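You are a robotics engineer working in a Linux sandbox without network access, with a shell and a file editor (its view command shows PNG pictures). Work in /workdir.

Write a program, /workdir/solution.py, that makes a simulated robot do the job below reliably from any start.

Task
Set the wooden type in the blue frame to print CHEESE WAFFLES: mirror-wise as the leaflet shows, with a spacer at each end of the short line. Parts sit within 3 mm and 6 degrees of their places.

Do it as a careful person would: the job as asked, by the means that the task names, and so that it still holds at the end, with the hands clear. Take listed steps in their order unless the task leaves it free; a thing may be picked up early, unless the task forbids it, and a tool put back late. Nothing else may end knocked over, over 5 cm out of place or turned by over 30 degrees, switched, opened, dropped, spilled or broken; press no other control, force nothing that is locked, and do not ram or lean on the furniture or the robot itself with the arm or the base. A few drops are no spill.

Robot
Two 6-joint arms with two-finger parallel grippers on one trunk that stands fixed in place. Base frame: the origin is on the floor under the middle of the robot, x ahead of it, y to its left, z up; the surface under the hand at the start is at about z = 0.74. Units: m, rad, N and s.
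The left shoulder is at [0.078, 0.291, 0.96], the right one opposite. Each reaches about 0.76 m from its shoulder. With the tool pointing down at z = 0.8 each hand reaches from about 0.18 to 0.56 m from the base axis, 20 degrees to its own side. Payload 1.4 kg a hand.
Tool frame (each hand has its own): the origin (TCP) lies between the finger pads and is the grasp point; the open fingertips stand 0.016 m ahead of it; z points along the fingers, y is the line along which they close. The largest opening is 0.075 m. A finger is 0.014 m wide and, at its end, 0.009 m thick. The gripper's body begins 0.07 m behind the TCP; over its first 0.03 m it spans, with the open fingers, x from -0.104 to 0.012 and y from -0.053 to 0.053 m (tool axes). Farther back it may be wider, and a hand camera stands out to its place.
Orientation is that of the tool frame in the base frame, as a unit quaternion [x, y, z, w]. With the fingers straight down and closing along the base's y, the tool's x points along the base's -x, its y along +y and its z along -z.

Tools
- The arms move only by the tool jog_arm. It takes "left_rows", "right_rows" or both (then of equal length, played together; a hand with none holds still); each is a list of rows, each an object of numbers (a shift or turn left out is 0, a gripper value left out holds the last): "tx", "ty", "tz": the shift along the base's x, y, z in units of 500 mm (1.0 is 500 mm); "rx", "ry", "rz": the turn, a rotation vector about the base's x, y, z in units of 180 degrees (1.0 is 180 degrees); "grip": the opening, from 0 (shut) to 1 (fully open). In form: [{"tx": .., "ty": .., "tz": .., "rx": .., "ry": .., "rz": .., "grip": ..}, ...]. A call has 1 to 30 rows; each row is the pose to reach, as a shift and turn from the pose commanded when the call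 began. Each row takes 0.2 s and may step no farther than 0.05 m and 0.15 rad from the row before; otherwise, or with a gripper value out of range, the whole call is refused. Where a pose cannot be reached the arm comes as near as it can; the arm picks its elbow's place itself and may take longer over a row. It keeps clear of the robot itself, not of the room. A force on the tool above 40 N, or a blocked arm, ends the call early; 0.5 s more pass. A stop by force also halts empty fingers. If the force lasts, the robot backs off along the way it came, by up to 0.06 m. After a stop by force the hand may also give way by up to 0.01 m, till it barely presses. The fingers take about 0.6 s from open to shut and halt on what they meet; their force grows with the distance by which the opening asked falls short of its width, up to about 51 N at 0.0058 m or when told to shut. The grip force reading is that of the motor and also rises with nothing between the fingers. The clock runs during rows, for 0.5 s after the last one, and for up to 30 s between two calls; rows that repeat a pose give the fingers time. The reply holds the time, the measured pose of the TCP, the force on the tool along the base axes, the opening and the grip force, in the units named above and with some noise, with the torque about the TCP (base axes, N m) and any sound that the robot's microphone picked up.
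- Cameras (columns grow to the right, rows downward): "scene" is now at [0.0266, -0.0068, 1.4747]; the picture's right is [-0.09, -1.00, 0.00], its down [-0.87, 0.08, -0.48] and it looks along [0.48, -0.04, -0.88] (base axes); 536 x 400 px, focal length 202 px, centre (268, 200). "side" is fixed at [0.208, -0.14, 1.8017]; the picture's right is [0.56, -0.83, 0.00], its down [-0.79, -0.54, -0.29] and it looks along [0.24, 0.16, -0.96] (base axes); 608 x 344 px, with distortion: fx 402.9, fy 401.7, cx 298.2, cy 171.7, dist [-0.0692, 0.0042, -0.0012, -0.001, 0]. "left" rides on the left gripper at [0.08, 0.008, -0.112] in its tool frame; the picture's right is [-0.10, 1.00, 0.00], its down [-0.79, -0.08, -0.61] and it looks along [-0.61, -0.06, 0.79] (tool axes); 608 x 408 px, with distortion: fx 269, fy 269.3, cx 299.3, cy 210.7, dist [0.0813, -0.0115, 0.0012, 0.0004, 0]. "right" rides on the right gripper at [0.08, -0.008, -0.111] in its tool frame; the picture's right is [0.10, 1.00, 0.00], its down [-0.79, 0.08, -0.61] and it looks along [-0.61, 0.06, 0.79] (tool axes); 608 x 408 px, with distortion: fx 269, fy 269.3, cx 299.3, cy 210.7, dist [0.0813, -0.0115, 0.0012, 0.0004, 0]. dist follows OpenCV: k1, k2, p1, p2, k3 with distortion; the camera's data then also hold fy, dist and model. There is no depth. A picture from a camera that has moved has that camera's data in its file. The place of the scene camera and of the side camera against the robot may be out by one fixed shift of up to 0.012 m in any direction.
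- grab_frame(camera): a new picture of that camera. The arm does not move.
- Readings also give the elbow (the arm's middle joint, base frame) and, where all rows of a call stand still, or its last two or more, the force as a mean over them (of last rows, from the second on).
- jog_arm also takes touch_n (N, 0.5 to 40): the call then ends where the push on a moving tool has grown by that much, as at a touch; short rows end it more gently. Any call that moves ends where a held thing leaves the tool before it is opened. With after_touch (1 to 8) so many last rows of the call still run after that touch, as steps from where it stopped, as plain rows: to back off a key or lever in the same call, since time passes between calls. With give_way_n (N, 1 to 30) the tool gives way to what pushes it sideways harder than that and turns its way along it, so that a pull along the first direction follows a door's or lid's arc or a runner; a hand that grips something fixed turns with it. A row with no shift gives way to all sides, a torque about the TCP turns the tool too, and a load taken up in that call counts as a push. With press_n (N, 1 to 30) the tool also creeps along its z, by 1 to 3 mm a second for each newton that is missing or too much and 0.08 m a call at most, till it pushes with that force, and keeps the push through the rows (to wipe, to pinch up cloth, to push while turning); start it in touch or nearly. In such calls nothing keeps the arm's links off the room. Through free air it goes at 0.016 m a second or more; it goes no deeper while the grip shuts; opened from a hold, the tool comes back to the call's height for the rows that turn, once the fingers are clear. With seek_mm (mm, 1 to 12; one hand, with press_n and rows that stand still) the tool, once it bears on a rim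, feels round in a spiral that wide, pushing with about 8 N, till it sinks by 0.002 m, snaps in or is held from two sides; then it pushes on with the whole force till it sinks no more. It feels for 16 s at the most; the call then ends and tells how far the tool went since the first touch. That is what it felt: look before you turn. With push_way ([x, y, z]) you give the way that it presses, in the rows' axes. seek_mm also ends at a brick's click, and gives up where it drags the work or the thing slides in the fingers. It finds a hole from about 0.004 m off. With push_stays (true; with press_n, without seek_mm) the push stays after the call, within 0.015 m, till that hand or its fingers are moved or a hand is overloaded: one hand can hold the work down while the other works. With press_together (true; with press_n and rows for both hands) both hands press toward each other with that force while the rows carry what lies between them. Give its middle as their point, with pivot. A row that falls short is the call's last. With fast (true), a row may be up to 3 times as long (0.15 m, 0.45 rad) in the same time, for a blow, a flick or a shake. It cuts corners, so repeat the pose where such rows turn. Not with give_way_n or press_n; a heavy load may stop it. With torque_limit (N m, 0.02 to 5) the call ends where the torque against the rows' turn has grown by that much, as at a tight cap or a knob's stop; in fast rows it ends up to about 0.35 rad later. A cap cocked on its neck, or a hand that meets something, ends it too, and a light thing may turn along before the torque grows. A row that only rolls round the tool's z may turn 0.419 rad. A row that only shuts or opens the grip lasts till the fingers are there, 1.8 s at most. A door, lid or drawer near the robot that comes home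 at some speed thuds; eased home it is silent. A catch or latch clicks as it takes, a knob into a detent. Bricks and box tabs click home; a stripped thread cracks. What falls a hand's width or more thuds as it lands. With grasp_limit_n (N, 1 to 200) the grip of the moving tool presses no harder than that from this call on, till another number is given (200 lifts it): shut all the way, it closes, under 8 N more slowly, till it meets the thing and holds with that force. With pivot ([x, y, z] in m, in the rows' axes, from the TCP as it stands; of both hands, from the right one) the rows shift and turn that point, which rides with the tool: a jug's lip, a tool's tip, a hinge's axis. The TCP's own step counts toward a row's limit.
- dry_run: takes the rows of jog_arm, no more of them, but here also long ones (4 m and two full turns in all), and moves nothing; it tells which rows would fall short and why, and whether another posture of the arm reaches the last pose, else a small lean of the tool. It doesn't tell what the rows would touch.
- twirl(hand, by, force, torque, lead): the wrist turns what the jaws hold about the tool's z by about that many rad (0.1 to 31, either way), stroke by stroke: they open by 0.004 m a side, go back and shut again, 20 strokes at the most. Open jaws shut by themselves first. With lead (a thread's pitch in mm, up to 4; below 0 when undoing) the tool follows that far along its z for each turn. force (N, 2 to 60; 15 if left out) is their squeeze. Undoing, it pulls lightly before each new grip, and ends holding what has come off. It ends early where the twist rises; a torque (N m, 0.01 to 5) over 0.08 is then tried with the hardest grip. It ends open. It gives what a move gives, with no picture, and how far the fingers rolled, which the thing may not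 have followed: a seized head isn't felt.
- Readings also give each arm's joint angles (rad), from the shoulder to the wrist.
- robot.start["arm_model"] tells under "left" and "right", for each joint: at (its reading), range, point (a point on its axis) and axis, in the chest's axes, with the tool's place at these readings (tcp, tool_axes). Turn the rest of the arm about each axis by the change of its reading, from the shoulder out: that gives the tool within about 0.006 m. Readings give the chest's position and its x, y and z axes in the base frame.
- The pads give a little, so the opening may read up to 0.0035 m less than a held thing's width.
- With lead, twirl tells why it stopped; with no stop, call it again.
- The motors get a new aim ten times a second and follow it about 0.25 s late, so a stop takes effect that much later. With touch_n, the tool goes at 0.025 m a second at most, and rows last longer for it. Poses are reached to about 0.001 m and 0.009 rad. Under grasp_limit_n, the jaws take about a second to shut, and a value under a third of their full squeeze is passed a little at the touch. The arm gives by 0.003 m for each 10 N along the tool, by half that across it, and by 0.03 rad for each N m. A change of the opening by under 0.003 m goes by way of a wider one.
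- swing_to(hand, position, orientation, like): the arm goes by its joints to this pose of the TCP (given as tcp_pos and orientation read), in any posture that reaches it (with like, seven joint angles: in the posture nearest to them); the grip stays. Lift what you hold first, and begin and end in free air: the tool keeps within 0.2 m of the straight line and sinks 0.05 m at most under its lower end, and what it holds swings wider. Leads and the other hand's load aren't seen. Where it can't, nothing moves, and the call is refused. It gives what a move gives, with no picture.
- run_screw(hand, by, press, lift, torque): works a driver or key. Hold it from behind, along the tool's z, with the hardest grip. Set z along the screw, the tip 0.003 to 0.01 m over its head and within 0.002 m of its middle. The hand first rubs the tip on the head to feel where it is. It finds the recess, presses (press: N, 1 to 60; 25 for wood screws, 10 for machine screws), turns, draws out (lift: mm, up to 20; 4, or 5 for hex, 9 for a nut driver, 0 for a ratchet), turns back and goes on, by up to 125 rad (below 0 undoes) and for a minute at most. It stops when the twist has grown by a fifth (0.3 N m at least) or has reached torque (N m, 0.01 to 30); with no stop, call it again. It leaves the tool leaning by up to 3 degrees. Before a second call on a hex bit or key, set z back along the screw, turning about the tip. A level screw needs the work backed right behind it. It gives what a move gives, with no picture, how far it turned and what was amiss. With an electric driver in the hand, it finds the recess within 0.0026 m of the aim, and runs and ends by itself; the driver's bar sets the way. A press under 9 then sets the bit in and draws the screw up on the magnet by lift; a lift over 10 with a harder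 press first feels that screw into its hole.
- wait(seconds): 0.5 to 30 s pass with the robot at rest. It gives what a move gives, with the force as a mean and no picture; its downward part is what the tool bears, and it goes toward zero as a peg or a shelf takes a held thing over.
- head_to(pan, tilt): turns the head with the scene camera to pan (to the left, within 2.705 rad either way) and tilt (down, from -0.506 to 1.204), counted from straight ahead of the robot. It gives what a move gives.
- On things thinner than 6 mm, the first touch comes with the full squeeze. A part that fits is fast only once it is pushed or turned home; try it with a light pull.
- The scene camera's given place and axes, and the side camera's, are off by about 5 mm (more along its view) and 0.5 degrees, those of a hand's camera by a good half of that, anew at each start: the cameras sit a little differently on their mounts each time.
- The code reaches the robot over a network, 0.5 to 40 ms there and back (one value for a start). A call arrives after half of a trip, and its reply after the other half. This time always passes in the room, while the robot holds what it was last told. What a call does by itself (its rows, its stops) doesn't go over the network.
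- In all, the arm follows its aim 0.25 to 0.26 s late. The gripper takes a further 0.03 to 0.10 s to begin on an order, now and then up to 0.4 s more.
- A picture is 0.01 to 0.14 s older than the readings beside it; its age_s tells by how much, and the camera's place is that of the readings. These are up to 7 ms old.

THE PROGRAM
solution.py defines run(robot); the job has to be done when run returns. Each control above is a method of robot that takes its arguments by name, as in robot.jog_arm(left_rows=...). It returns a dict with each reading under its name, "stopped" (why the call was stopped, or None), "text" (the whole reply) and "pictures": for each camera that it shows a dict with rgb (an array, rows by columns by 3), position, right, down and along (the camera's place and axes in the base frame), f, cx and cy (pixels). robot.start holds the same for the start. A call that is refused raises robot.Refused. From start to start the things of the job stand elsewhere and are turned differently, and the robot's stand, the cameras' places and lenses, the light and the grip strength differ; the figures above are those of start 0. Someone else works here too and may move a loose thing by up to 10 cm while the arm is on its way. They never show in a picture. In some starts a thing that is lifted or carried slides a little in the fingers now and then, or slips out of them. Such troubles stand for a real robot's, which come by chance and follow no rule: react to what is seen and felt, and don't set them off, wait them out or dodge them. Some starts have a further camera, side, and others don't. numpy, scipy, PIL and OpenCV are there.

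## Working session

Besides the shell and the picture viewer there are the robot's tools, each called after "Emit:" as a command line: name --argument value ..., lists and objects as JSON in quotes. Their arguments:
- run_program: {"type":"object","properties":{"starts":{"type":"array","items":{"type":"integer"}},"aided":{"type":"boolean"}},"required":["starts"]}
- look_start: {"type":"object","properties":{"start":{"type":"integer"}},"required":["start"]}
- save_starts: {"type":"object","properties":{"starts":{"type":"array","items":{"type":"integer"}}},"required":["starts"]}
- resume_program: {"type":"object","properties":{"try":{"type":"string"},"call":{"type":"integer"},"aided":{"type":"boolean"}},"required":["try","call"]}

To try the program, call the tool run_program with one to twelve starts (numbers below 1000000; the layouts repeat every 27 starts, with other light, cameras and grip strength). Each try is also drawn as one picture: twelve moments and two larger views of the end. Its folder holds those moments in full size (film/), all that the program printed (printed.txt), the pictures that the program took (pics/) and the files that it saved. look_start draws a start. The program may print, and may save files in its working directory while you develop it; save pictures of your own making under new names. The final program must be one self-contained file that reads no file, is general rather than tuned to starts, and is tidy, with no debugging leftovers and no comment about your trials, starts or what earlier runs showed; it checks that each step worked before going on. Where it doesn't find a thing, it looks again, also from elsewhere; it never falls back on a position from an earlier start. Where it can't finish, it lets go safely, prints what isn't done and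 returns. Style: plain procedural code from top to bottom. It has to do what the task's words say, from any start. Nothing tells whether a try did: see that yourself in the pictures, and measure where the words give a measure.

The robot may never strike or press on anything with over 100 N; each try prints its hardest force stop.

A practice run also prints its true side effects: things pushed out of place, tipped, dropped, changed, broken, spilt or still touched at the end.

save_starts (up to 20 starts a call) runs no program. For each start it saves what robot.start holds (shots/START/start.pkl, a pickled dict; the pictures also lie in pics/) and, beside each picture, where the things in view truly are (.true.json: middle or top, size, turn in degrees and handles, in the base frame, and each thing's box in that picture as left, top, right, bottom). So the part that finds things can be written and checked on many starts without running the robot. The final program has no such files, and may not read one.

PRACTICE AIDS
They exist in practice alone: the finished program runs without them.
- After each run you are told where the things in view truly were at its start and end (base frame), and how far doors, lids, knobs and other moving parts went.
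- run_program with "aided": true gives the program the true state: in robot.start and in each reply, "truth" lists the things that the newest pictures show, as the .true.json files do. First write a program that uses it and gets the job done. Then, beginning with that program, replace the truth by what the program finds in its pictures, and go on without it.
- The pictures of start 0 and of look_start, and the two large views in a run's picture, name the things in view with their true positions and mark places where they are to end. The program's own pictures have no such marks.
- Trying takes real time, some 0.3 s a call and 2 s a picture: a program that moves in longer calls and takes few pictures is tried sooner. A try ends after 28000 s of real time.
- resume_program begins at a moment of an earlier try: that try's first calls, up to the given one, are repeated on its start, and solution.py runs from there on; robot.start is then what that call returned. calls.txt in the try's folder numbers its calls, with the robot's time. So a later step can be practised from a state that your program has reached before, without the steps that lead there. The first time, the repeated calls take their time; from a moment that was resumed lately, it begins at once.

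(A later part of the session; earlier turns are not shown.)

```bash
cd /workdir && cat src/10_head.py src/20_arm.py src/30_room.py
```

```text
"""Sets wooden type in the blue frame so that it prints CHEESE WAFFLES.

Poses are 4x4 matrices in the base frame. A part's axes: x across its width, y to
the head of its letter, z up, with the origin in the middle of its underside. The
frame's axes: x along the slots, y to the head of the page, origin on its top face.
"""
import functools
import itertools

import cv2
import numpy as np
from scipy.optimize import least_squares
from scipy.spatial.transform import Rotation

# The lines in the leaflet's order. Each is set from right to left; '_' is a spacer.
LINES = (("_CHEESE_", 0.027), ("WAFFLES", -0.027))

# Heights of the table, a tray's floor and wall and the frame's top, and the sizes of things (m).
TABLE, TRAY, TRAY_WALL, RIM = 0.740, 0.745, 0.755, 0.762
FRAME_HALF, SLOT_HALF, SLOT_DEPTH = (0.0942, 0.058), (0.0783, 0.0145), 0.010
BLOCK, SPACER, RELIEF = (0.022, 0.028, 0.022), (0.011, 0.028, 0.020), 0.0014
LEAFLET_HALF = 0.21

# An arm's build, and for each joint its range, give and friction (rad) and its stiffness (N m / rad).
UPPER, FORE, BEND, WRIST, HAND, OFFSET = 0.264, 0.252, 0.2415, 0.074, 0.166, 0.044
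LOW = np.array([-2.5, -1.53, 0.45, -1.53, -1.53, -2.059])
HIGH = np.array([2.5, 2.05, 3.05, 1.53, 1.53, 2.059])
PARKED = np.array([0.0, -1.0, 2.0, 1.45, 0.0, 0.0])
BACKLASH = np.array([3.0, 1.5, 0.4, 1.2, 2.3, 1.3]) * 1e-3
FRICTION = np.array([[-7, -28, -17, -15, -16, -16], [7, 25, 14, 10, 15, 16]]) * 1e-3
SAG = np.array([0, 8, -16, 28, 0, 0]) * 1e-3
STIFFNESS = np.array([80, 80, 80, 10, 10, 10])
FULL_GAP, TIP = 0.075, 0.016
STILL = [(0, 0, 0, 0, 0, 0)]


# ---------------------------------------------------------------- geometry

def shift(x, y, z):
    pose = np.eye(4)
    pose[:3, 3] = x, y, z
    return pose


def turn(axis, angle):
    pose = np.zeros(np.shape(angle) + (4, 4)) + np.eye(4)
    i, j = (axis + 1) % 3, (axis + 2) % 3
    pose[..., i, i] = pose[..., j, j] = np.cos(angle)
    pose[..., j, i], pose[..., i, j] = np.sin(angle), -np.sin(angle)
    return pose


def twist(six):
    pose = shift(*six[:3])
    pose[:3, :3] = cv2.Rodrigues(np.array(six[3:], float))[0]
    return pose


def untwist(pose):
    return np.r_[pose[:3, 3], Rotation.from_matrix(pose[:3, :3]).as_rotvec()]


def inv(pose):
    return np.linalg.inv(pose)


def apply(pose, points):
    return np.asarray(points, float) @ pose[:3, :3].T + pose[:3, 3]


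def step(to, start):
    """Shift and rotation vector, in base axes, that lead from one pose to another."""
    spin = Rotation.from_matrix(to[:3, :3] @ start[:3, :3].T).as_rotvec()
    return np.r_[to[:3, 3] - start[:3, 3], spin]


def blend(start, to, share):
    change = step(to, start) * share
    pose = twist(np.r_[0, 0, 0, change[3:]]) @ start
    pose[:3, 3] = start[:3, 3] + change[:3]
    return pose


def heading(pose):
    return np.arctan2(pose[1, 0], pose[0, 0])


def level(x, y, z, yaw):
    return shift(x, y, z) @ turn(2, yaw)


def levelled(pose, z):
    return level(*pose[:2, 3], z, heading(pose))


def apart(a, b):
    return np.linalg.norm(a[:2, 3] - b[:2, 3])


def outside(pose, half, points):
    """How far points lie outside a level rectangle; below zero inside it."""
    return (np.abs(apply(inv(pose), points)[..., :2]) - half).max(-1)


def pointing_down(yaw, pitch=0.0, roll=0.0):
    return turn(2, yaw) @ np.diag([-1.0, 1, -1, 1]) @ turn(1, pitch) @ turn(0, roll)


# ---------------------------------------------------------------- the arms

def forward(side, q):
    """The tool's pose at these link angles; side is 1 for the left arm and -1 for the right."""
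    q = np.moveaxis(q, -1, 0)
    return (shift(0.06, 0.3 * side, 0.96) @ turn(2, q[0]) @ shift(0.02, 0, 0) @ turn(1, q[1])
            @ shift(0, 0, UPPER) @ turn(1, q[2] - BEND) @ shift(0, 0, FORE) @ turn(1, q[3] + BEND)
            @ shift(0, 0, WRIST) @ turn(0, q[4]) @ shift(0, 0, HAND) @ turn(2, q[5])
            @ shift(OFFSET, 0, 0))


def inverse(side, poses):
    """The link angles, elbow up, that bring the tool to poses."""
    x, z = poses[..., :3, 0], poses[..., :3, 2]
    wrist = poses[..., :3, 3] - OFFSET * x - HAND * z - (0.06, 0.3 * side, 0.96)
    slew = np.arctan2(wrist[..., 1], wrist[..., 0])
    c, s = np.cos(slew), np.sin(slew)
    lean = np.arcsin(np.clip(s * z[..., 0] - c * z[..., 1], -1, 1))
    dip = np.arctan2(c * z[..., 0] + s * z[..., 1], z[..., 2]) % (2 * np.pi)
    out = np.hypot(wrist[..., 0], wrist[..., 1]) - 0.02 - WRIST * np.sin(dip)
    up = wrist[..., 2] - WRIST * np.cos(dip)
    elbow = np.arccos(np.clip((out**2 + up**2 - UPPER**2 - FORE**2) / (2 * UPPER * FORE), -1, 1))
    shoulder = np.arctan2(out, up) - np.arctan2(FORE * np.sin(elbow), UPPER + FORE * np.cos(elbow))
    along, across = c * x[..., 0] + s * x[..., 1], c * x[..., 1] - s * x[..., 0]
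    roll = np.arctan2(
        np.sin(lean) * (along * np.sin(dip) + x[..., 2] * np.cos(dip)) + across * np.cos(lean),
        along * np.cos(dip) - x[..., 2] * np.sin(dip))
    return np.stack([slew, shoulder, elbow + BEND, dip - shoulder - elbow - BEND, lean, roll], -1)


def motor_angles(reply, name, side):
    a = reply[name + "_joint angles"]
    return np.array([-side * a[0], a[1], a[3], a[4], -side * (a[5] - np.pi / 2), -side * a[6]])


def make_arm(robot, name, side):
    mount = (shift(0.0801, 0.0079 * side, -0.1113) @ turn(1, -0.6565) @ turn(0, 0.06 * side)
             @ turn(2, np.pi / 2 + 0.082 * side))
    return dict(name=name, side=side, mount=mount, offset=np.zeros(6), sag=SAG.copy(),
                lead=FRICTION.copy(), play=np.zeros(6), command=None, gap=FULL_GAP, squeeze=0.0,
                motors=motor_angles(robot.start, name, side), parked=False)


def bias(arm, q):
    """How far the links stand from their motors' readings: fixed offsets, and sag under weight."""
    upper = q[..., 1]
    fore = upper + q[..., 2] - BEND
    dip = upper + q[..., 2] + q[..., 3]
    load = [0 * dip, np.sin(upper), np.sin(fore), np.sin(dip), np.sin(q[..., 4]) * np.cos(dip), 0 * dip]
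    return arm["offset"] + arm["sag"] * np.stack(load, -1)


def links(arm):
    return arm["motors"] + arm["play"] + bias(arm, arm["motors"])


def tool_pose(arm):
    return forward(arm["side"], links(arm))


def joint_room(arm, q):
    motors = q - bias(arm, q)
    return np.minimum(np.minimum(motors - LOW, HIGH - motors).min(-1), q[..., 2] - LOW[2] + 0.05)


def take_readings(arm, reply):
    motors = motor_angles(reply, arm["name"], arm["side"])
    arm["play"] = np.clip(arm["play"] - (motors - arm["motors"]), -BACKLASH, BACKLASH)
    arm.update(motors=motors, gap=reply[arm["name"] + "_finger_gap"], squeeze=reply[arm["name"] + "_grasp_force"])


def jog(robot, arm, changes, gap=None, **options):
    """Plays rows, given as shifts and turns from the commanded pose; False if they were stopped or fell short."""
    scaled = np.array(changes) / (0.5, 0.5, 0.5, np.pi, np.pi, np.pi)
    rows = [dict(zip(("tx", "ty", "tz", "rx", "ry", "rz"), row)) for row in scaled.tolist()]
    if gap is not None:
        rows = [dict(row, grip=min(1.0, gap / FULL_GAP)) for row in rows]
    try:
        reply = robot.jog_arm(**{arm["name"] + "_rows": rows}, **options)
    except robot.Refused:
        return False
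    take_readings(arm, reply)
    note("SHORT", *[v for k, v in reply.items() if "out of reach" in k]) if any("out of reach" in k for k in reply) else 0
    return not (reply["stopped"] or any("out of reach" in key for key in reply))


def swing(robot, arm, motors):
    """A move to an absolute pose, after which the commanded pose is known."""
    pose = forward(arm["side"], np.clip(motors, LOW + 0.02, HIGH - 0.02))
    quaternion = Rotation.from_matrix(pose[:3, :3]).as_quat()
    try:
        reply = robot.swing_to(hand=arm["name"], position=pose[:3, 3].tolist(), orientation=quaternion.tolist())
    except robot.Refused:
        arm["command"] = forward(arm["side"], arm["motors"])
        return
    take_readings(arm, reply)
    arm["command"] = forward(arm["side"], arm["motors"]) if reply["stopped"] else pose


def regain(robot, arm):
    """After a move that was cut short: rise into free air and take both arms in hand again."""
    lift = np.clip(RIM + 0.075 - tool_pose(arm)[2, 3], 0, 0.07)
    jog(robot, arm, [(0, 0, lift * k / 4, 0, 0, 0) for k in (1, 2, 3, 4, 4)])
    for each in (arm["other"], arm):
        swing(robot, each, each["motors"])
    jog(robot, arm, STILL)


def follow(robot, arm, path, gap=None, touching=False):
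    """Runs through link angles, one set a row. Each motor is led ahead by its joint's friction
    and backlash; the lead is learnt from where the free moves come to rest."""
    side, start = arm["side"], links(arm)
    path = np.array(path)
    still = np.abs(path - start).max(0) < 0.0012
    way, poses = np.sign(path[-1] - start), []
    for before, q in zip(np.r_[[start], path], path):
        way = np.where(np.abs(q - before) > 3e-4, np.sign(q - before), way)
        moving = q - bias(arm, q) + way * BACKLASH + np.where(way > 0, arm["lead"][1], arm["lead"][0])
        aim = np.clip(np.where(still, arm["motors"] + arm["lead"].mean(0), moving), LOW + 0.004, HIGH - 0.004)
        poses.append(forward(side, aim))
    poses.append(poses[-1])
    arm["parked"], done = False, True
    for first in range(0, len(poses), 30):
        batch = poses[first:first + 30]
        strides = np.array([step(b, a) for a, b in zip([arm["command"]] + batch, batch)])
        fast = (np.linalg.norm(strides.reshape(-1, 2, 3), axis=2) > (0.048, 0.145)).any()
        done = jog(robot, arm, [step(pose, arm["command"]) for pose in batch], gap, fast=bool(fast))
        arm["command"] = batch[-1]
        if not done:
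            break
    if not done or (np.abs(step(forward(side, path[-1]), tool_pose(arm))) > (0.035,) * 3 + (0.15,) * 3).any():
        regain(robot, arm)
        return False
    if not touching and path[-1, 1] > PARKED[1] + 0.3 and np.abs(aim - arm["motors"]).max() < 0.07:
        for j in np.flatnonzero((path[-1] - path[max(0, len(path) - 6)]) * way > 0.008):
            lead = arm["lead"][int(way[j] > 0)]
            lead[j] += 0.4 * np.clip(aim[j] - arm["motors"][j] - lead[j], -0.02, 0.02)
    return True


def eased(rows):
    return (1 - np.cos(np.pi * np.arange(1, rows + 1) / rows)) / 2


def straight(arm, start, to, pace=0.015):
    """Link angles along a straight line of the tool."""
    change = step(to, start)
    rows = int(max(np.linalg.norm(change[:3]) / pace, np.linalg.norm(change[3:]) / (4.5 * pace))) + 2
    return list(inverse(arm["side"], np.array([blend(start, to, share) for share in eased(rows)])))


def go_straight(robot, arm, to, gap=None, touching=False, pace=0.015):
    return follow(robot, arm, straight(arm, tool_pose(arm), to, pace), gap, touching)


def relax(robot, arm):
    """Takes back the aim to where the arm stands, so that it neither presses nor creeps."""
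    return follow(robot, arm, [links(arm)], touching=True)


def pushing(arm, pose, force):
    """The aim at which the soft arm, when something holds it at a pose, pushes there with a force."""
    side, q = arm["side"], inverse(arm["side"], pose)
    tips = np.array([apply(forward(side, q + nudge), (0, 0, TIP)) for nudge in np.eye(7, 6, -1) * 1e-5])
    return forward(side, q + (tips[1:] - tips[0]) / 1e-5 @ force / STIFFNESS)


def set_gap(robot, arm, gap):
    if not jog(robot, arm, STILL, gap):
        regain(robot, arm)


# ---------------------------------------------------------------- keeping clear

# Balls (x, y, z, radius) in the tool frame that enclose the camera, the gripper's body and the wrist.
HAND_BALLS = np.array(
    [(0.085, y, -0.122, 0.028) for y in (-0.012, 0.012)] + [(0.04, 0, -0.13, 0.03)]
    + [(x, y, -0.087, 0.02) for x in (-0.087, -0.046, -0.005) for y in (-0.045, 0, 0.045)]
    + [(-0.044, 0, z, 0.042) for z in (-0.13, -0.18, -0.24)] + [(-0.03, 0, -0.045, 0.025)])


def ball_centres(poses):
    return HAND_BALLS[:, :3] @ np.swapaxes(poses[..., :3, :3], -1, -2) + poses[..., None, :3, 3]


def plate_gap(poses):
    """How far the hand and its fingers stay from the plate that carries the arms."""
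    x, y, z = np.moveaxis(ball_centres(poses), -1, 0)
    gaps = np.maximum.reduce([x - np.interp(np.abs(y), (0.15, 0.25), (0.18, 0.155)), np.abs(y) - 0.42, z - 0.91])
    fingers = np.maximum(poses[..., 0, 3] - 0.2, np.abs(poses[..., 2, 3] - 0.87) - 0.07)
    return np.minimum((gaps - HAND_BALLS[:, 3] - 0.012 * (HAND_BALLS[:, 3] > 0.04)).min(-1), fingers)


def held_off(poses):
    """Raised poses of the tool, moved out from the plate where they are close to it."""
    poses = np.array(poses)
    poses[..., 0, 3] = np.maximum(poses[..., 0, 3], 0.235)
    return poses


def clearance(job, arm, poses):
    """The least distance of the hand, at each of these poses, from what stands in the room. The robot keeps
    clear of itself by its motors' readings, so the plate also counts as seen from those."""
    at, q = ball_centres(poses), inverse(arm["side"], poses)
    x, y, z = np.moveaxis(at, -1, 0)
    behind, along, _ = np.moveaxis(apply(inv(job["leaflet"]), at), -1, 0)
    leaflet = np.maximum.reduce([0.34 * (z - TABLE) - 0.94 * behind, np.abs(along) - LEAFLET_HALF - 0.02,
                                 z - TABLE - 0.32])
    other_hand = np.maximum.reduce([x - 0.24, y * arm["side"] + 0.22, 1.03 - z])
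    roller = np.maximum(job["left"] - y, z - TABLE - 0.08)
    gaps = [z - TRAY - 0.005, y - job["wall"], leaflet, other_hand, roller, job["left"] + 0.14 - y]
    low = z.min() < RIM + 0.06
    for pose, reach in standing(job) if low else ():
        gaps.append(np.maximum(np.hypot(x - pose[0, 3], y - pose[1, 3]) - reach, z - RIM - 0.013))
    plate = np.minimum(plate_gap(poses) + 0.006, plate_gap(forward(arm["side"], q - bias(arm, q))))
    return np.minimum((np.minimum.reduce(gaps) - HAND_BALLS[:, 3]).min(-1), plate)


def standing(job):
    """What stands on the table, as upright cylinders."""
    halves = [(job["frame"] @ shift(x, 0, 0), 0.075) for x in (-0.045, 0.045)]
    return halves + [(part["pose"], 0.02) for part in job["parts"]]


def allowed(job, arm, poses, margin=0.006, room=0.05):
    q = inverse(arm["side"], poses)
    return (joint_room(arm, q) > room) & (clearance(job, arm, poses) > margin)


def sweep(arm, start, to):
    """A joint-space path that is raised wherever the tool would dip under its two ends."""
    side = arm["side"]
    first, last = forward(side, start), forward(side, to)
    rows = int(max(np.linalg.norm(step(last, first)[:3]) / 0.04, np.abs(to - start).max() / 0.16)) + 3
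    path = []
    for share in eased(rows):
        q = start + (to - start) * share
        dip = min(first[2, 3], last[2, 3]) - forward(side, q)[2, 3]
        raised = inverse(side, shift(0, 0, max(dip, 0)) @ forward(side, q))
        path.append(raised if joint_room(arm, raised) > 0.02 else q)
    return path


def route(job, arm, to):
    """The most direct path through free air to these link angles."""
    start, routes = links(arm), []
    middle = (start + to) / 2
    drawn_in = [np.r_[q[0], -0.05, 1.6, 1.35, 0, q[5]] for q in (start, middle, to)]
    for stops in ([], drawn_in[1:2], drawn_in[::2]):
        ends = [start] + stops + [to]
        path = [q for a, b in zip(ends, ends[1:]) for q in sweep(arm, a, b)]
        poses = forward(arm["side"], [start] + path)
        gaps = clearance(job, arm, poses)
        worst = min(gaps.min() - min(gaps[0], gaps[-1], 0.015),
                    poses[:, 2, 3].min() - min(poses[0, 2, 3], poses[-1, 2, 3]))
        routes.append((min(worst + 0.005, 0), -len(routes), path))
    return max(routes)[2]


def go(robot, job, arm, pose, gap=None):
    """Takes a hand through free air to a pose; the other arm is parked first."""
    park(robot, job, arm["other"])
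    return follow(robot, arm, route(job, arm, inverse(arm["side"], pose)), gap)


def park(robot, job, arm):
    for _ in range(3):
        if not arm["parked"]:
            arm["parked"] = follow(robot, arm, route(job, arm, PARKED + bias(arm, PARKED)))
    arm["parked"] = True
```

```bash
cd /workdir && cat src/40_pic.py src/50_frame.py
```

```text
# ---------------------------------------------------------------- pictures

# A finger's outline in the tool frame (mm), with y counted from its pad.
FINGER = np.array([(-70, 0, -70), (-29.3, 0, -15), (-6.5, 0, 16.2), (5.4, 0, 16.2), (5.4, 2.7, 16.2),
                   (7, 6.5, -12.9), (8, 12.5, -30), (10, 24, -56), (10, 24, -78), (10, 0, -78)]) * 1e-3


def blur(image, sigma):
    return cv2.GaussianBlur(image, (0, 0), sigma)


def sample(image, where, border=cv2.BORDER_CONSTANT):
    where = where.astype(np.float32)
    return cv2.remap(image, where[..., 0], where[..., 1], cv2.INTER_LINEAR, borderMode=border)


def pixels(pic, points):
    """Where points, given in the camera's axes, show in its picture."""
    depth = np.maximum(points[..., 2], 1e-3)
    x, y = np.clip(points[..., 0] / depth, -1.7, 1.7), np.clip(points[..., 1] / depth, -1.7, 1.7)
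    k1, k2, p1, p2, k3 = pic["dist"]
    r = x * x + y * y
    bend = 1 + r * (k1 + r * (k2 + r * k3))
    flat = np.stack([x * bend + 2 * p1 * x * y + p2 * (r + 2 * x * x),
                     y * bend + p1 * (r + 2 * y * y) + 2 * p2 * x * y], -1)
    return flat * pic["focal"] + pic["centre"]


def project(pic, points):
    return pixels(pic, apply(inv(pic["pose"]), points))


def plane(xs, ys, z):
    """A grid of points on a level plane: x grows with the columns, y with the rows."""
    x, y = np.meshgrid(xs, ys)
    return np.stack([x, y, np.full_like(x, z)], -1)


def make_picture(raw, pose):
    pic = dict(pose=pose, focal=(raw["f"], raw.get("fy", raw["f"])), centre=(raw["cx"], raw["cy"]),
               dist=raw.get("dist", (0, 0, 0, 0, 0)), rgb=np.asarray(raw["rgb"])[..., :3].astype(np.float32))
    pic["free"] = np.ones(pic["rgb"].shape[:2], np.float32)
    return pic


def balance(pic, xs, ys):
    """Scales the colours so that the table, seen at these places, is a middle grey."""
    where = project(pic, plane(xs, ys, TABLE))
    colours = sample(pic["rgb"], where)[sample(pic["free"], where) > 0.99]
    colours = colours[(colours.min(1) > 40) & (colours.max(1) < 245)]
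    tint, grey, brightness = np.log(colours / colours[:, 1:2]), np.zeros(3), 128
    for spread in (0.25, 0.12, 0.06):
        near = np.abs(tint - grey).max(1, initial=0) < spread
        if near.sum() > 20:
            grey, brightness = np.median(tint[near], 0), np.median(colours[near, 1])
    pic["rgb"] = (pic["rgb"] / np.exp(grey) * 128 / brightness).astype(np.float32)


def warmth(rgb):
    """Above zero for wood, near zero for grey, below zero for blue."""
    return (rgb[..., 0] - rgb[..., 2]) / (rgb[..., 0] + rgb[..., 2] + 20)


def hand_picture(arm, raw, gap):
    """A picture from a hand's camera, with the gripper masked out."""
    pic = make_picture(raw, tool_pose(arm) @ arm["mount"])
    for side in (-1, 1):
        finger = (FINGER + (0, gap / 2, 0)) * (1, side, 1)
        cv2.fillPoly(pic["free"], [pixels(pic, apply(inv(arm["mount"]), finger)).astype(np.int32)], 0)
    cv2.rectangle(pic["free"], (85, 296), (525, pic["free"].shape[0]), 0, -1)
    pic["free"] = cv2.erode(pic["free"], np.ones((7, 7), np.uint8))
    return pic


def look(robot, job, arm):
    pic = hand_picture(arm, robot.grab_frame(camera=arm["name"])["pictures"][arm["name"]], arm["gap"])
    x, y = job["frame"][:2, 3]
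    balance(pic, x + np.arange(-0.12, 0.24, 0.005), y + np.arange(-0.48, 0.48, 0.005))
    keep("look", arm=arm, job=job, pic=pic)
    return pic


def edge_points(corners, spacing, trim):
    """Rows of (point, direction) along a chain of corners."""
    rows = []
    for a, b in zip(corners, corners[1:]):
        length = np.linalg.norm(b - a)
        count = int(np.clip(length / spacing, 3, 50))
        for s in np.linspace(min(trim, length / 4), length - min(trim, length / 4), count):
            rows.append(np.r_[a + (b - a) * s / length, (b - a) / length])
    return np.array(rows)


def fit_edges(pic, field, pose, edges, spread, reaches):
    """Moves a body, posed in the camera's axes, till its edges lie where the field falls steeply."""
    x, spread = np.zeros(6), np.array(spread)
    for reach in reaches:
        points = apply(pose @ twist(x), edges[:, :3])
        at = pixels(pic, points)
        along = pixels(pic, apply(pose @ twist(x), edges[:, :3] + 1e-3 * edges[:, 3:])) - at
        along /= np.linalg.norm(along, axis=1, keepdims=True) + 1e-9
        out = along[:, ::-1] * (1, -1)
        span = np.arange(-reach - 2, reach + 2.01, 0.5)
        lines = at[:, None] + span[:, None] * out[:, None]
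        profile = sum(sample(field, lines + k * along[:, None], cv2.BORDER_REPLICATE) for k in (-1, 0, 1)) / 3
        fall, span = profile[:, :-4] - profile[:, 4:], span[2:-2]
        peak = np.clip((fall * np.exp(-0.5 * (span / reach)**2)).argmax(1), 2, len(span) - 3)
        a, b, c = (fall[np.arange(len(peak)), peak + k] for k in (-2, 0, 2))
        offset = span[peak] + np.clip(0.5 * (a - c) / np.minimum(a - 2 * b + c, -1e-6), -1, 1)
        found = at + offset[:, None] * out
        free = sample(pic["free"], np.stack([at + 3 * out, at - 3 * out, found], 1)).min(1)
        in_view = (points[:, 2] > 0.03) & (free > 0.99)
        use = in_view & (b > 6) & (b >= a) & (b >= c)
        if use.sum() < 30:
            return None
        for _ in range(4):
            misses = [((pixels(pic, apply(pose @ twist(x + nudge), edges[use, :3])) - found[use]) * out[use]).sum(1)
                      for nudge in np.eye(7, 6, -1) * 1e-5]
            miss, slopes = misses[0], (np.array(misses[1:]) - misses[0]) / 1e-5
            weighted = slopes / (1 + (6 * miss / reach)**2) / (reach / 3)**2
            information = weighted @ slopes.T + np.diag(spread**-2.0)
            x = x - np.linalg.solve(information, weighted @ miss + x / spread**2)
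    return dict(pose=pose @ twist(x), share=(np.abs(miss) < 1).sum() / in_view.sum(), count=use.sum())


# ---------------------------------------------------------------- the frame, the room and the calibration

def rectangle(half, y, way):
    corners = [(-1, -1), (1, -1), (1, 1), (-1, 1), (-1, -1)][::way]
    return np.array([(sx * half[0], y + sy * half[1], 0) for sx, sy in corners])


OUTER_EDGES = edge_points(rectangle(FRAME_HALF, 0, -1), 0.002, 0.006)
SLOT_EDGES = np.vstack([edge_points(rectangle(SLOT_HALF, y, 1), 0.002, 0.003) for _, y in LINES])


def match_frame(pic, guess, reach, spread):
    """The level pose near a guess at which the frame's shape covers the most blue."""
    cell, half = 0.003, 0.12
    blue = (np.clip((-warmth(pic["rgb"]) - 0.05) / 0.1, 0, 1) * pic["free"]).astype(np.float32)
    span, own = np.arange(-reach - half, reach + half, cell), np.arange(-half, half + 1e-6, cell)
    view = sample(blue, project(pic, plane(guess[0, 3] + span, guess[1, 3] + span, RIM)))
    best = (-np.inf, guess)
    for yaw in heading(guess) + np.arange(-spread, spread + 1e-6, 0.04):
        x, y, _ = np.moveaxis(np.abs(apply(turn(2, -yaw), plane(own, own, 0))), -1, 0)
        slots = (x < SLOT_HALF[0]) & (np.abs(y - LINES[0][1]) < SLOT_HALF[1])
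        top = (x < FRAME_HALF[0]) & (y < FRAME_HALF[1]) & ~slots
        template = 2.0 * top - ((x < FRAME_HALF[0] + 0.012) & (y < FRAME_HALF[1] + 0.012))
        scores = cv2.matchTemplate(view, template.astype(np.float32), cv2.TM_CCORR) / top.sum()
        row, column = np.unravel_index(scores.argmax(), scores.shape)
        if scores.max() > best[0]:
            best = scores.max(), level(guess[0, 3] + span[column] + half, guess[1, 3] + span[row] + half, RIM, yaw)
    return best


def fit_frame(pic, guess, spread, reaches, least=100):
    """Fits the edges of the frame's top, but for those beyond which its equally blue sides show."""
    eye = (inv(guess) @ pic["pose"])[:3, 3]
    sharp = np.cross(OUTER_EDGES[:, 3:], eye - OUTER_EDGES[:, :3])[:, 2] < 0.005
    blue = np.maximum(pic["rgb"][..., 2] - pic["rgb"][..., 0], -10)
    fit = fit_edges(pic, blue, inv(pic["pose"]) @ guess, np.r_[OUTER_EDGES[sharp], SLOT_EDGES], spread, reaches)
    return fit if fit and fit["share"] > 0.65 and fit["count"] > least else None


def match_leaflet(pic, frame):
    """The line along which bare table gives way to white paper: the foot of the leaflet."""
    xs, ys, best = np.arange(0.05, 0.42, 0.003), np.arange(-0.5, 0.5, 0.005), (-np.inf, None)
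    for yaw in np.arange(-0.35, 0.351, 0.015):
        axes = level(frame[0, 3], frame[1, 3], TABLE, yaw)
        view = sample(pic["rgb"], project(pic, apply(axes, plane(xs, ys, 0))))
        bright = view.mean(2) + 1
        bare = cv2.erode(np.float32((np.abs(bright - 112) < 45) & (np.abs(warmth(view)) < 0.12)), np.ones((1, 5)))
        onset = np.clip((bright[:, 6:] / bright[:, 2:-4] - 1.03) / 0.15, 0, 1) * bare[:, :-6]
        scores = cv2.blur(onset, (1, int(2 * LEAFLET_HALF / 0.005)), borderType=cv2.BORDER_CONSTANT)
        scores = blur(scores, 1)
        row, column = np.unravel_index(scores.argmax(), scores.shape)
        if scores.max() > best[0]:
            best = scores.max(), axes @ shift(xs[column + 4], ys[row], 0)
    return best


def see_room(robot, job, pan):
    """Finds the frame, the leaflet, the trays and the table's end with the head's camera."""
    robot.head_to(pan=pan, tilt=0.95)
    raw = robot.grab_frame(camera="scene")["pictures"]["scene"]
    pose = shift(*raw["position"])
    pose[:3, :3] = Rotation.from_matrix(np.array([raw["right"], raw["down"], raw["along"]]).T).as_matrix()
    pic = make_picture(raw, pose)
    balance(pic, np.arange(0.35, 0.7, 0.005), np.arange(-0.45, 0.45, 0.005))
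    score, frame = match_frame(pic, level(0.42, 0, RIM, -np.pi / 2), 0.3, np.pi / 2)
    if score < 0.35:
        return False
    fit = fit_frame(pic, frame, (0.004, 0.004, 1e-4, 1e-4, 1e-4, 0.03), (2, 2, 2), 45)
    frame = levelled(pose @ fit["pose"], RIM) if fit else frame
    xs, ys = frame[0, 3] + np.arange(-0.2, 0.5, 0.005), frame[1, 3] + np.arange(-0.75, 0.68, 0.005)
    view = sample(pic["rgb"], project(pic, plane(xs, ys, TABLE)))

    score, job["leaflet"] = match_leaflet(pic, frame)
    note("leaflet", score)
    if score < 0.25:
        return False
    logs = np.log(blur(view, 1) + 10)
    steps = np.linalg.norm(np.median(logs[2:, 50:] - logs[:-2, 50:], axis=1), axis=1)
    job["wall"] = ys[1:-1][steps[ys[1:-1] < frame[1, 3] - 0.44].argmax()]
    smooth = cv2.medianBlur(np.clip(view, 0, 255).astype(np.uint8), 13).astype(np.float32)
    brown = np.uint8(warmth(smooth) > 0.08)
    broad = cv2.morphologyEx(brown, cv2.MORPH_OPEN, np.ones((19, 19)), borderValue=0)
    boxes = cv2.connectedComponentsWithStats(broad)[2]
    job["trays"] = [(shift(xs[x:x + wide].mean(), ys[y:y + tall].mean(), TRAY), 0.0025 * np.array((wide, tall)) - 0.003)
                    for x, y, wide, tall, _ in boxes[1:] if abs(ys[y:y + tall].mean() - frame[1, 3]) < 0.36 and x < 45]
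    beyond = ys[(ys > frame[1, 3] + 0.46) & brown[:, 20:70].any(1)]
    job["frame"], job["left"] = frame, beyond.min(initial=frame[1, 3] + 0.58) - 0.04
    note("left", job["left"] - frame[1, 3])
    return True


def viewpoint(arm, point, height, yaw, pitch, roll=0.0):
    """The tool pose whose camera, at this height over a point, sees it clear of the fingers."""
    camera = pointing_down(yaw, pitch, roll) @ arm["mount"]
    ray = camera[:3, :3] @ (0, -0.36, 1)
    camera[:3, 3] = point + ray * height / ray[2]
    return camera @ inv(arm["mount"])


def bearing(arm, point):
    return np.arctan2(point[1] - 0.3 * arm["side"], point[0] - 0.06)


def vantages(robot, job, arm, aims, points, margin):
    """Free tool poses over the aims, and for each of them which of the points its camera sees well."""
    yaws = (-1.75, -1.3, -0.6, 0, 0.6, 1.3, 1.75)
    stances = list(itertools.product((0.3, 0.24), yaws, (0.3, 0.05, -0.2), (-0.35, 0, 0.35)))
    poses = np.array([viewpoint(arm, aim, height, bearing(arm, aim) + yaw, pitch, roll)
                      for aim in aims for height, yaw, pitch, roll in stances])
    poses = poses[allowed(job, arm, poses, margin, 0.08) & (poses[:, 2, 3] > RIM + 0.04 + margin)]
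    if not len(poses):
        return poses, np.zeros((0, len(points)), bool)
    pic = hand_picture(arm, robot.start["pictures"][arm["name"]], FULL_GAP)
    free = cv2.erode(pic["free"], np.ones((25, 25), np.uint8), borderValue=0)
    cameras = poses @ arm["mount"]
    rays = points - cameras[:, None, :3, 3]
    length = np.linalg.norm(rays, axis=-1)
    in_view = sample(free, pixels(pic, rays @ cameras[:, :3, :3])) > 0.99
    return poses, in_view & (length < 0.4) & (-rays[..., 2] > 0.68 * length)


def frame_views(robot, job, arm):
    """Pictures of the frame from postures that differ from one another in every joint."""
    aims = job["frame"][:3, 3] + plane((-0.12, -0.06, 0), arm["side"] * np.array((0, 0.06, 0.12)), 0).reshape(-1, 3)
    poses, seen = vantages(robot, job, arm, aims, apply(job["frame"], SLOT_EDGES[::8, :3]), 0.035)
    share = seen.mean(1)
    postures = inverse(arm["side"], poses[share >= min(0.9, share.max(initial=0) - 0.15)])
    chosen, views, pics = list(postures[:1]), [], []
    while len(chosen) < min(8, len(postures)):
        unlike = np.linalg.norm((postures[:, None] - chosen) * (2, 2, 1.5, 1.5, 1.5, 0.7), axis=2).min(1)
        chosen.append(postures[unlike.argmax()])
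    for posture in sorted(chosen, key=lambda q: q[5]):
        if go(robot, job, arm, forward(arm["side"], posture), FULL_GAP):
            pics.append(look(robot, job, arm))
            guess = match_frame(pics[-1], job["frame"], 0.12, 0.3)[1]
            fit = fit_frame(pics[-1], guess, [0.03] * 3 + [0.1] * 3, (14, 9, 6, 4, 3, 3))
            if fit:
                views.append(dict(arm=arm, motors=arm["motors"], play=arm["play"], frame=fit["pose"]))
    return views, pics


def fit_fingers(arm, pics):
    """Corrects the camera's place on the hand from where the open fingers show."""
    finger = edge_points(FINGER[1:7], 0.0025, 0.002) + (0, FULL_GAP / 2, 0, 0, 0, 0)
    edges = np.r_[finger, finger * (1, -1, 1, -1, 1, -1)]
    dark = -np.mean([np.minimum(pic["rgb"].mean(2), 110) for pic in pics], 0)
    whole = dict(pics[0], free=np.ones_like(dark))
    fit = fit_edges(whole, dark, inv(arm["mount"]), edges, [0.004] * 3 + [0.001] * 3, (12, 12, 8, 5, 3, 3))
    if fit and fit["share"] > 0.6:
        arm["mount"] = inv(fit["pose"])


def fit_arms(job, views):
    """Finds each arm's joint offsets and sag, and the frame's pose, from the views of the frame."""
    def corrected(arm, x):
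        x = x[:15] if arm["side"] > 0 else x[15:30]
        tips = shift(0, 0, TIP)
        return dict(arm, offset=x[:6], sag=SAG + x[6:12],
                    mount=tips @ twist(np.r_[0, 0, 0, x[12:]]) @ inv(tips) @ arm["mount"])

    def misses(x):
        frame = job["frame"] @ twist(np.r_[x[30:33], 0, 0, x[33]])
        rows = []
        for view in views:
            arm = dict(corrected(view["arm"], x), motors=view["motors"], play=view["play"])
            rows.append(untwist(inv(frame) @ tool_pose(arm) @ arm["mount"] @ view["frame"]))
        return np.array(rows) / (0.001, 0.001, 0.001, 0.004, 0.004, 0.003)

    spread = np.r_[np.tile([0.04] * 6 + [0.008] * 6 + [0.005] * 3, 2), 0.008, 0.007, 0.001, 0.007]
    x = least_squares(lambda x: np.r_[misses(x).ravel(), x / spread], np.zeros(34), x_scale=spread,
                      loss="soft_l1", f_scale=2).x
    note("worst", np.abs(misses(x)).max(1).round(1))
    job["frame"] = job["frame"] @ twist(np.r_[x[30:32], 0, 0, 0, x[33]])
    for arm in job["arms"]:
        arm.update(corrected(arm, x))


def calibrate(robot, job):
    """Measures both arms against the frame, and moves the map of the room to agree with them."""
    views = []
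    for arm in job["arms"]:
        own, pics = frame_views(robot, job, arm)
        if len(own) < 4:
            return False
        fit_fingers(arm, pics)
        views += own
    first = job["frame"]
    fit_arms(job, views)
    if apart(job["frame"], first) < 0.045:
        error, sideways = job["frame"] @ inv(first), job["frame"][1, 3] - first[1, 3]
        job.update(leaflet=error @ job["leaflet"], wall=job["wall"] + sideways, left=job["left"] + sideways,
                   trays=[(error @ pose, half) for pose, half in job["trays"]])
    note("calibrated", len(views), job["frame"][:3, 3], [(a["offset"] * 1e3).round(1) for a in job["arms"]])
    return True
```

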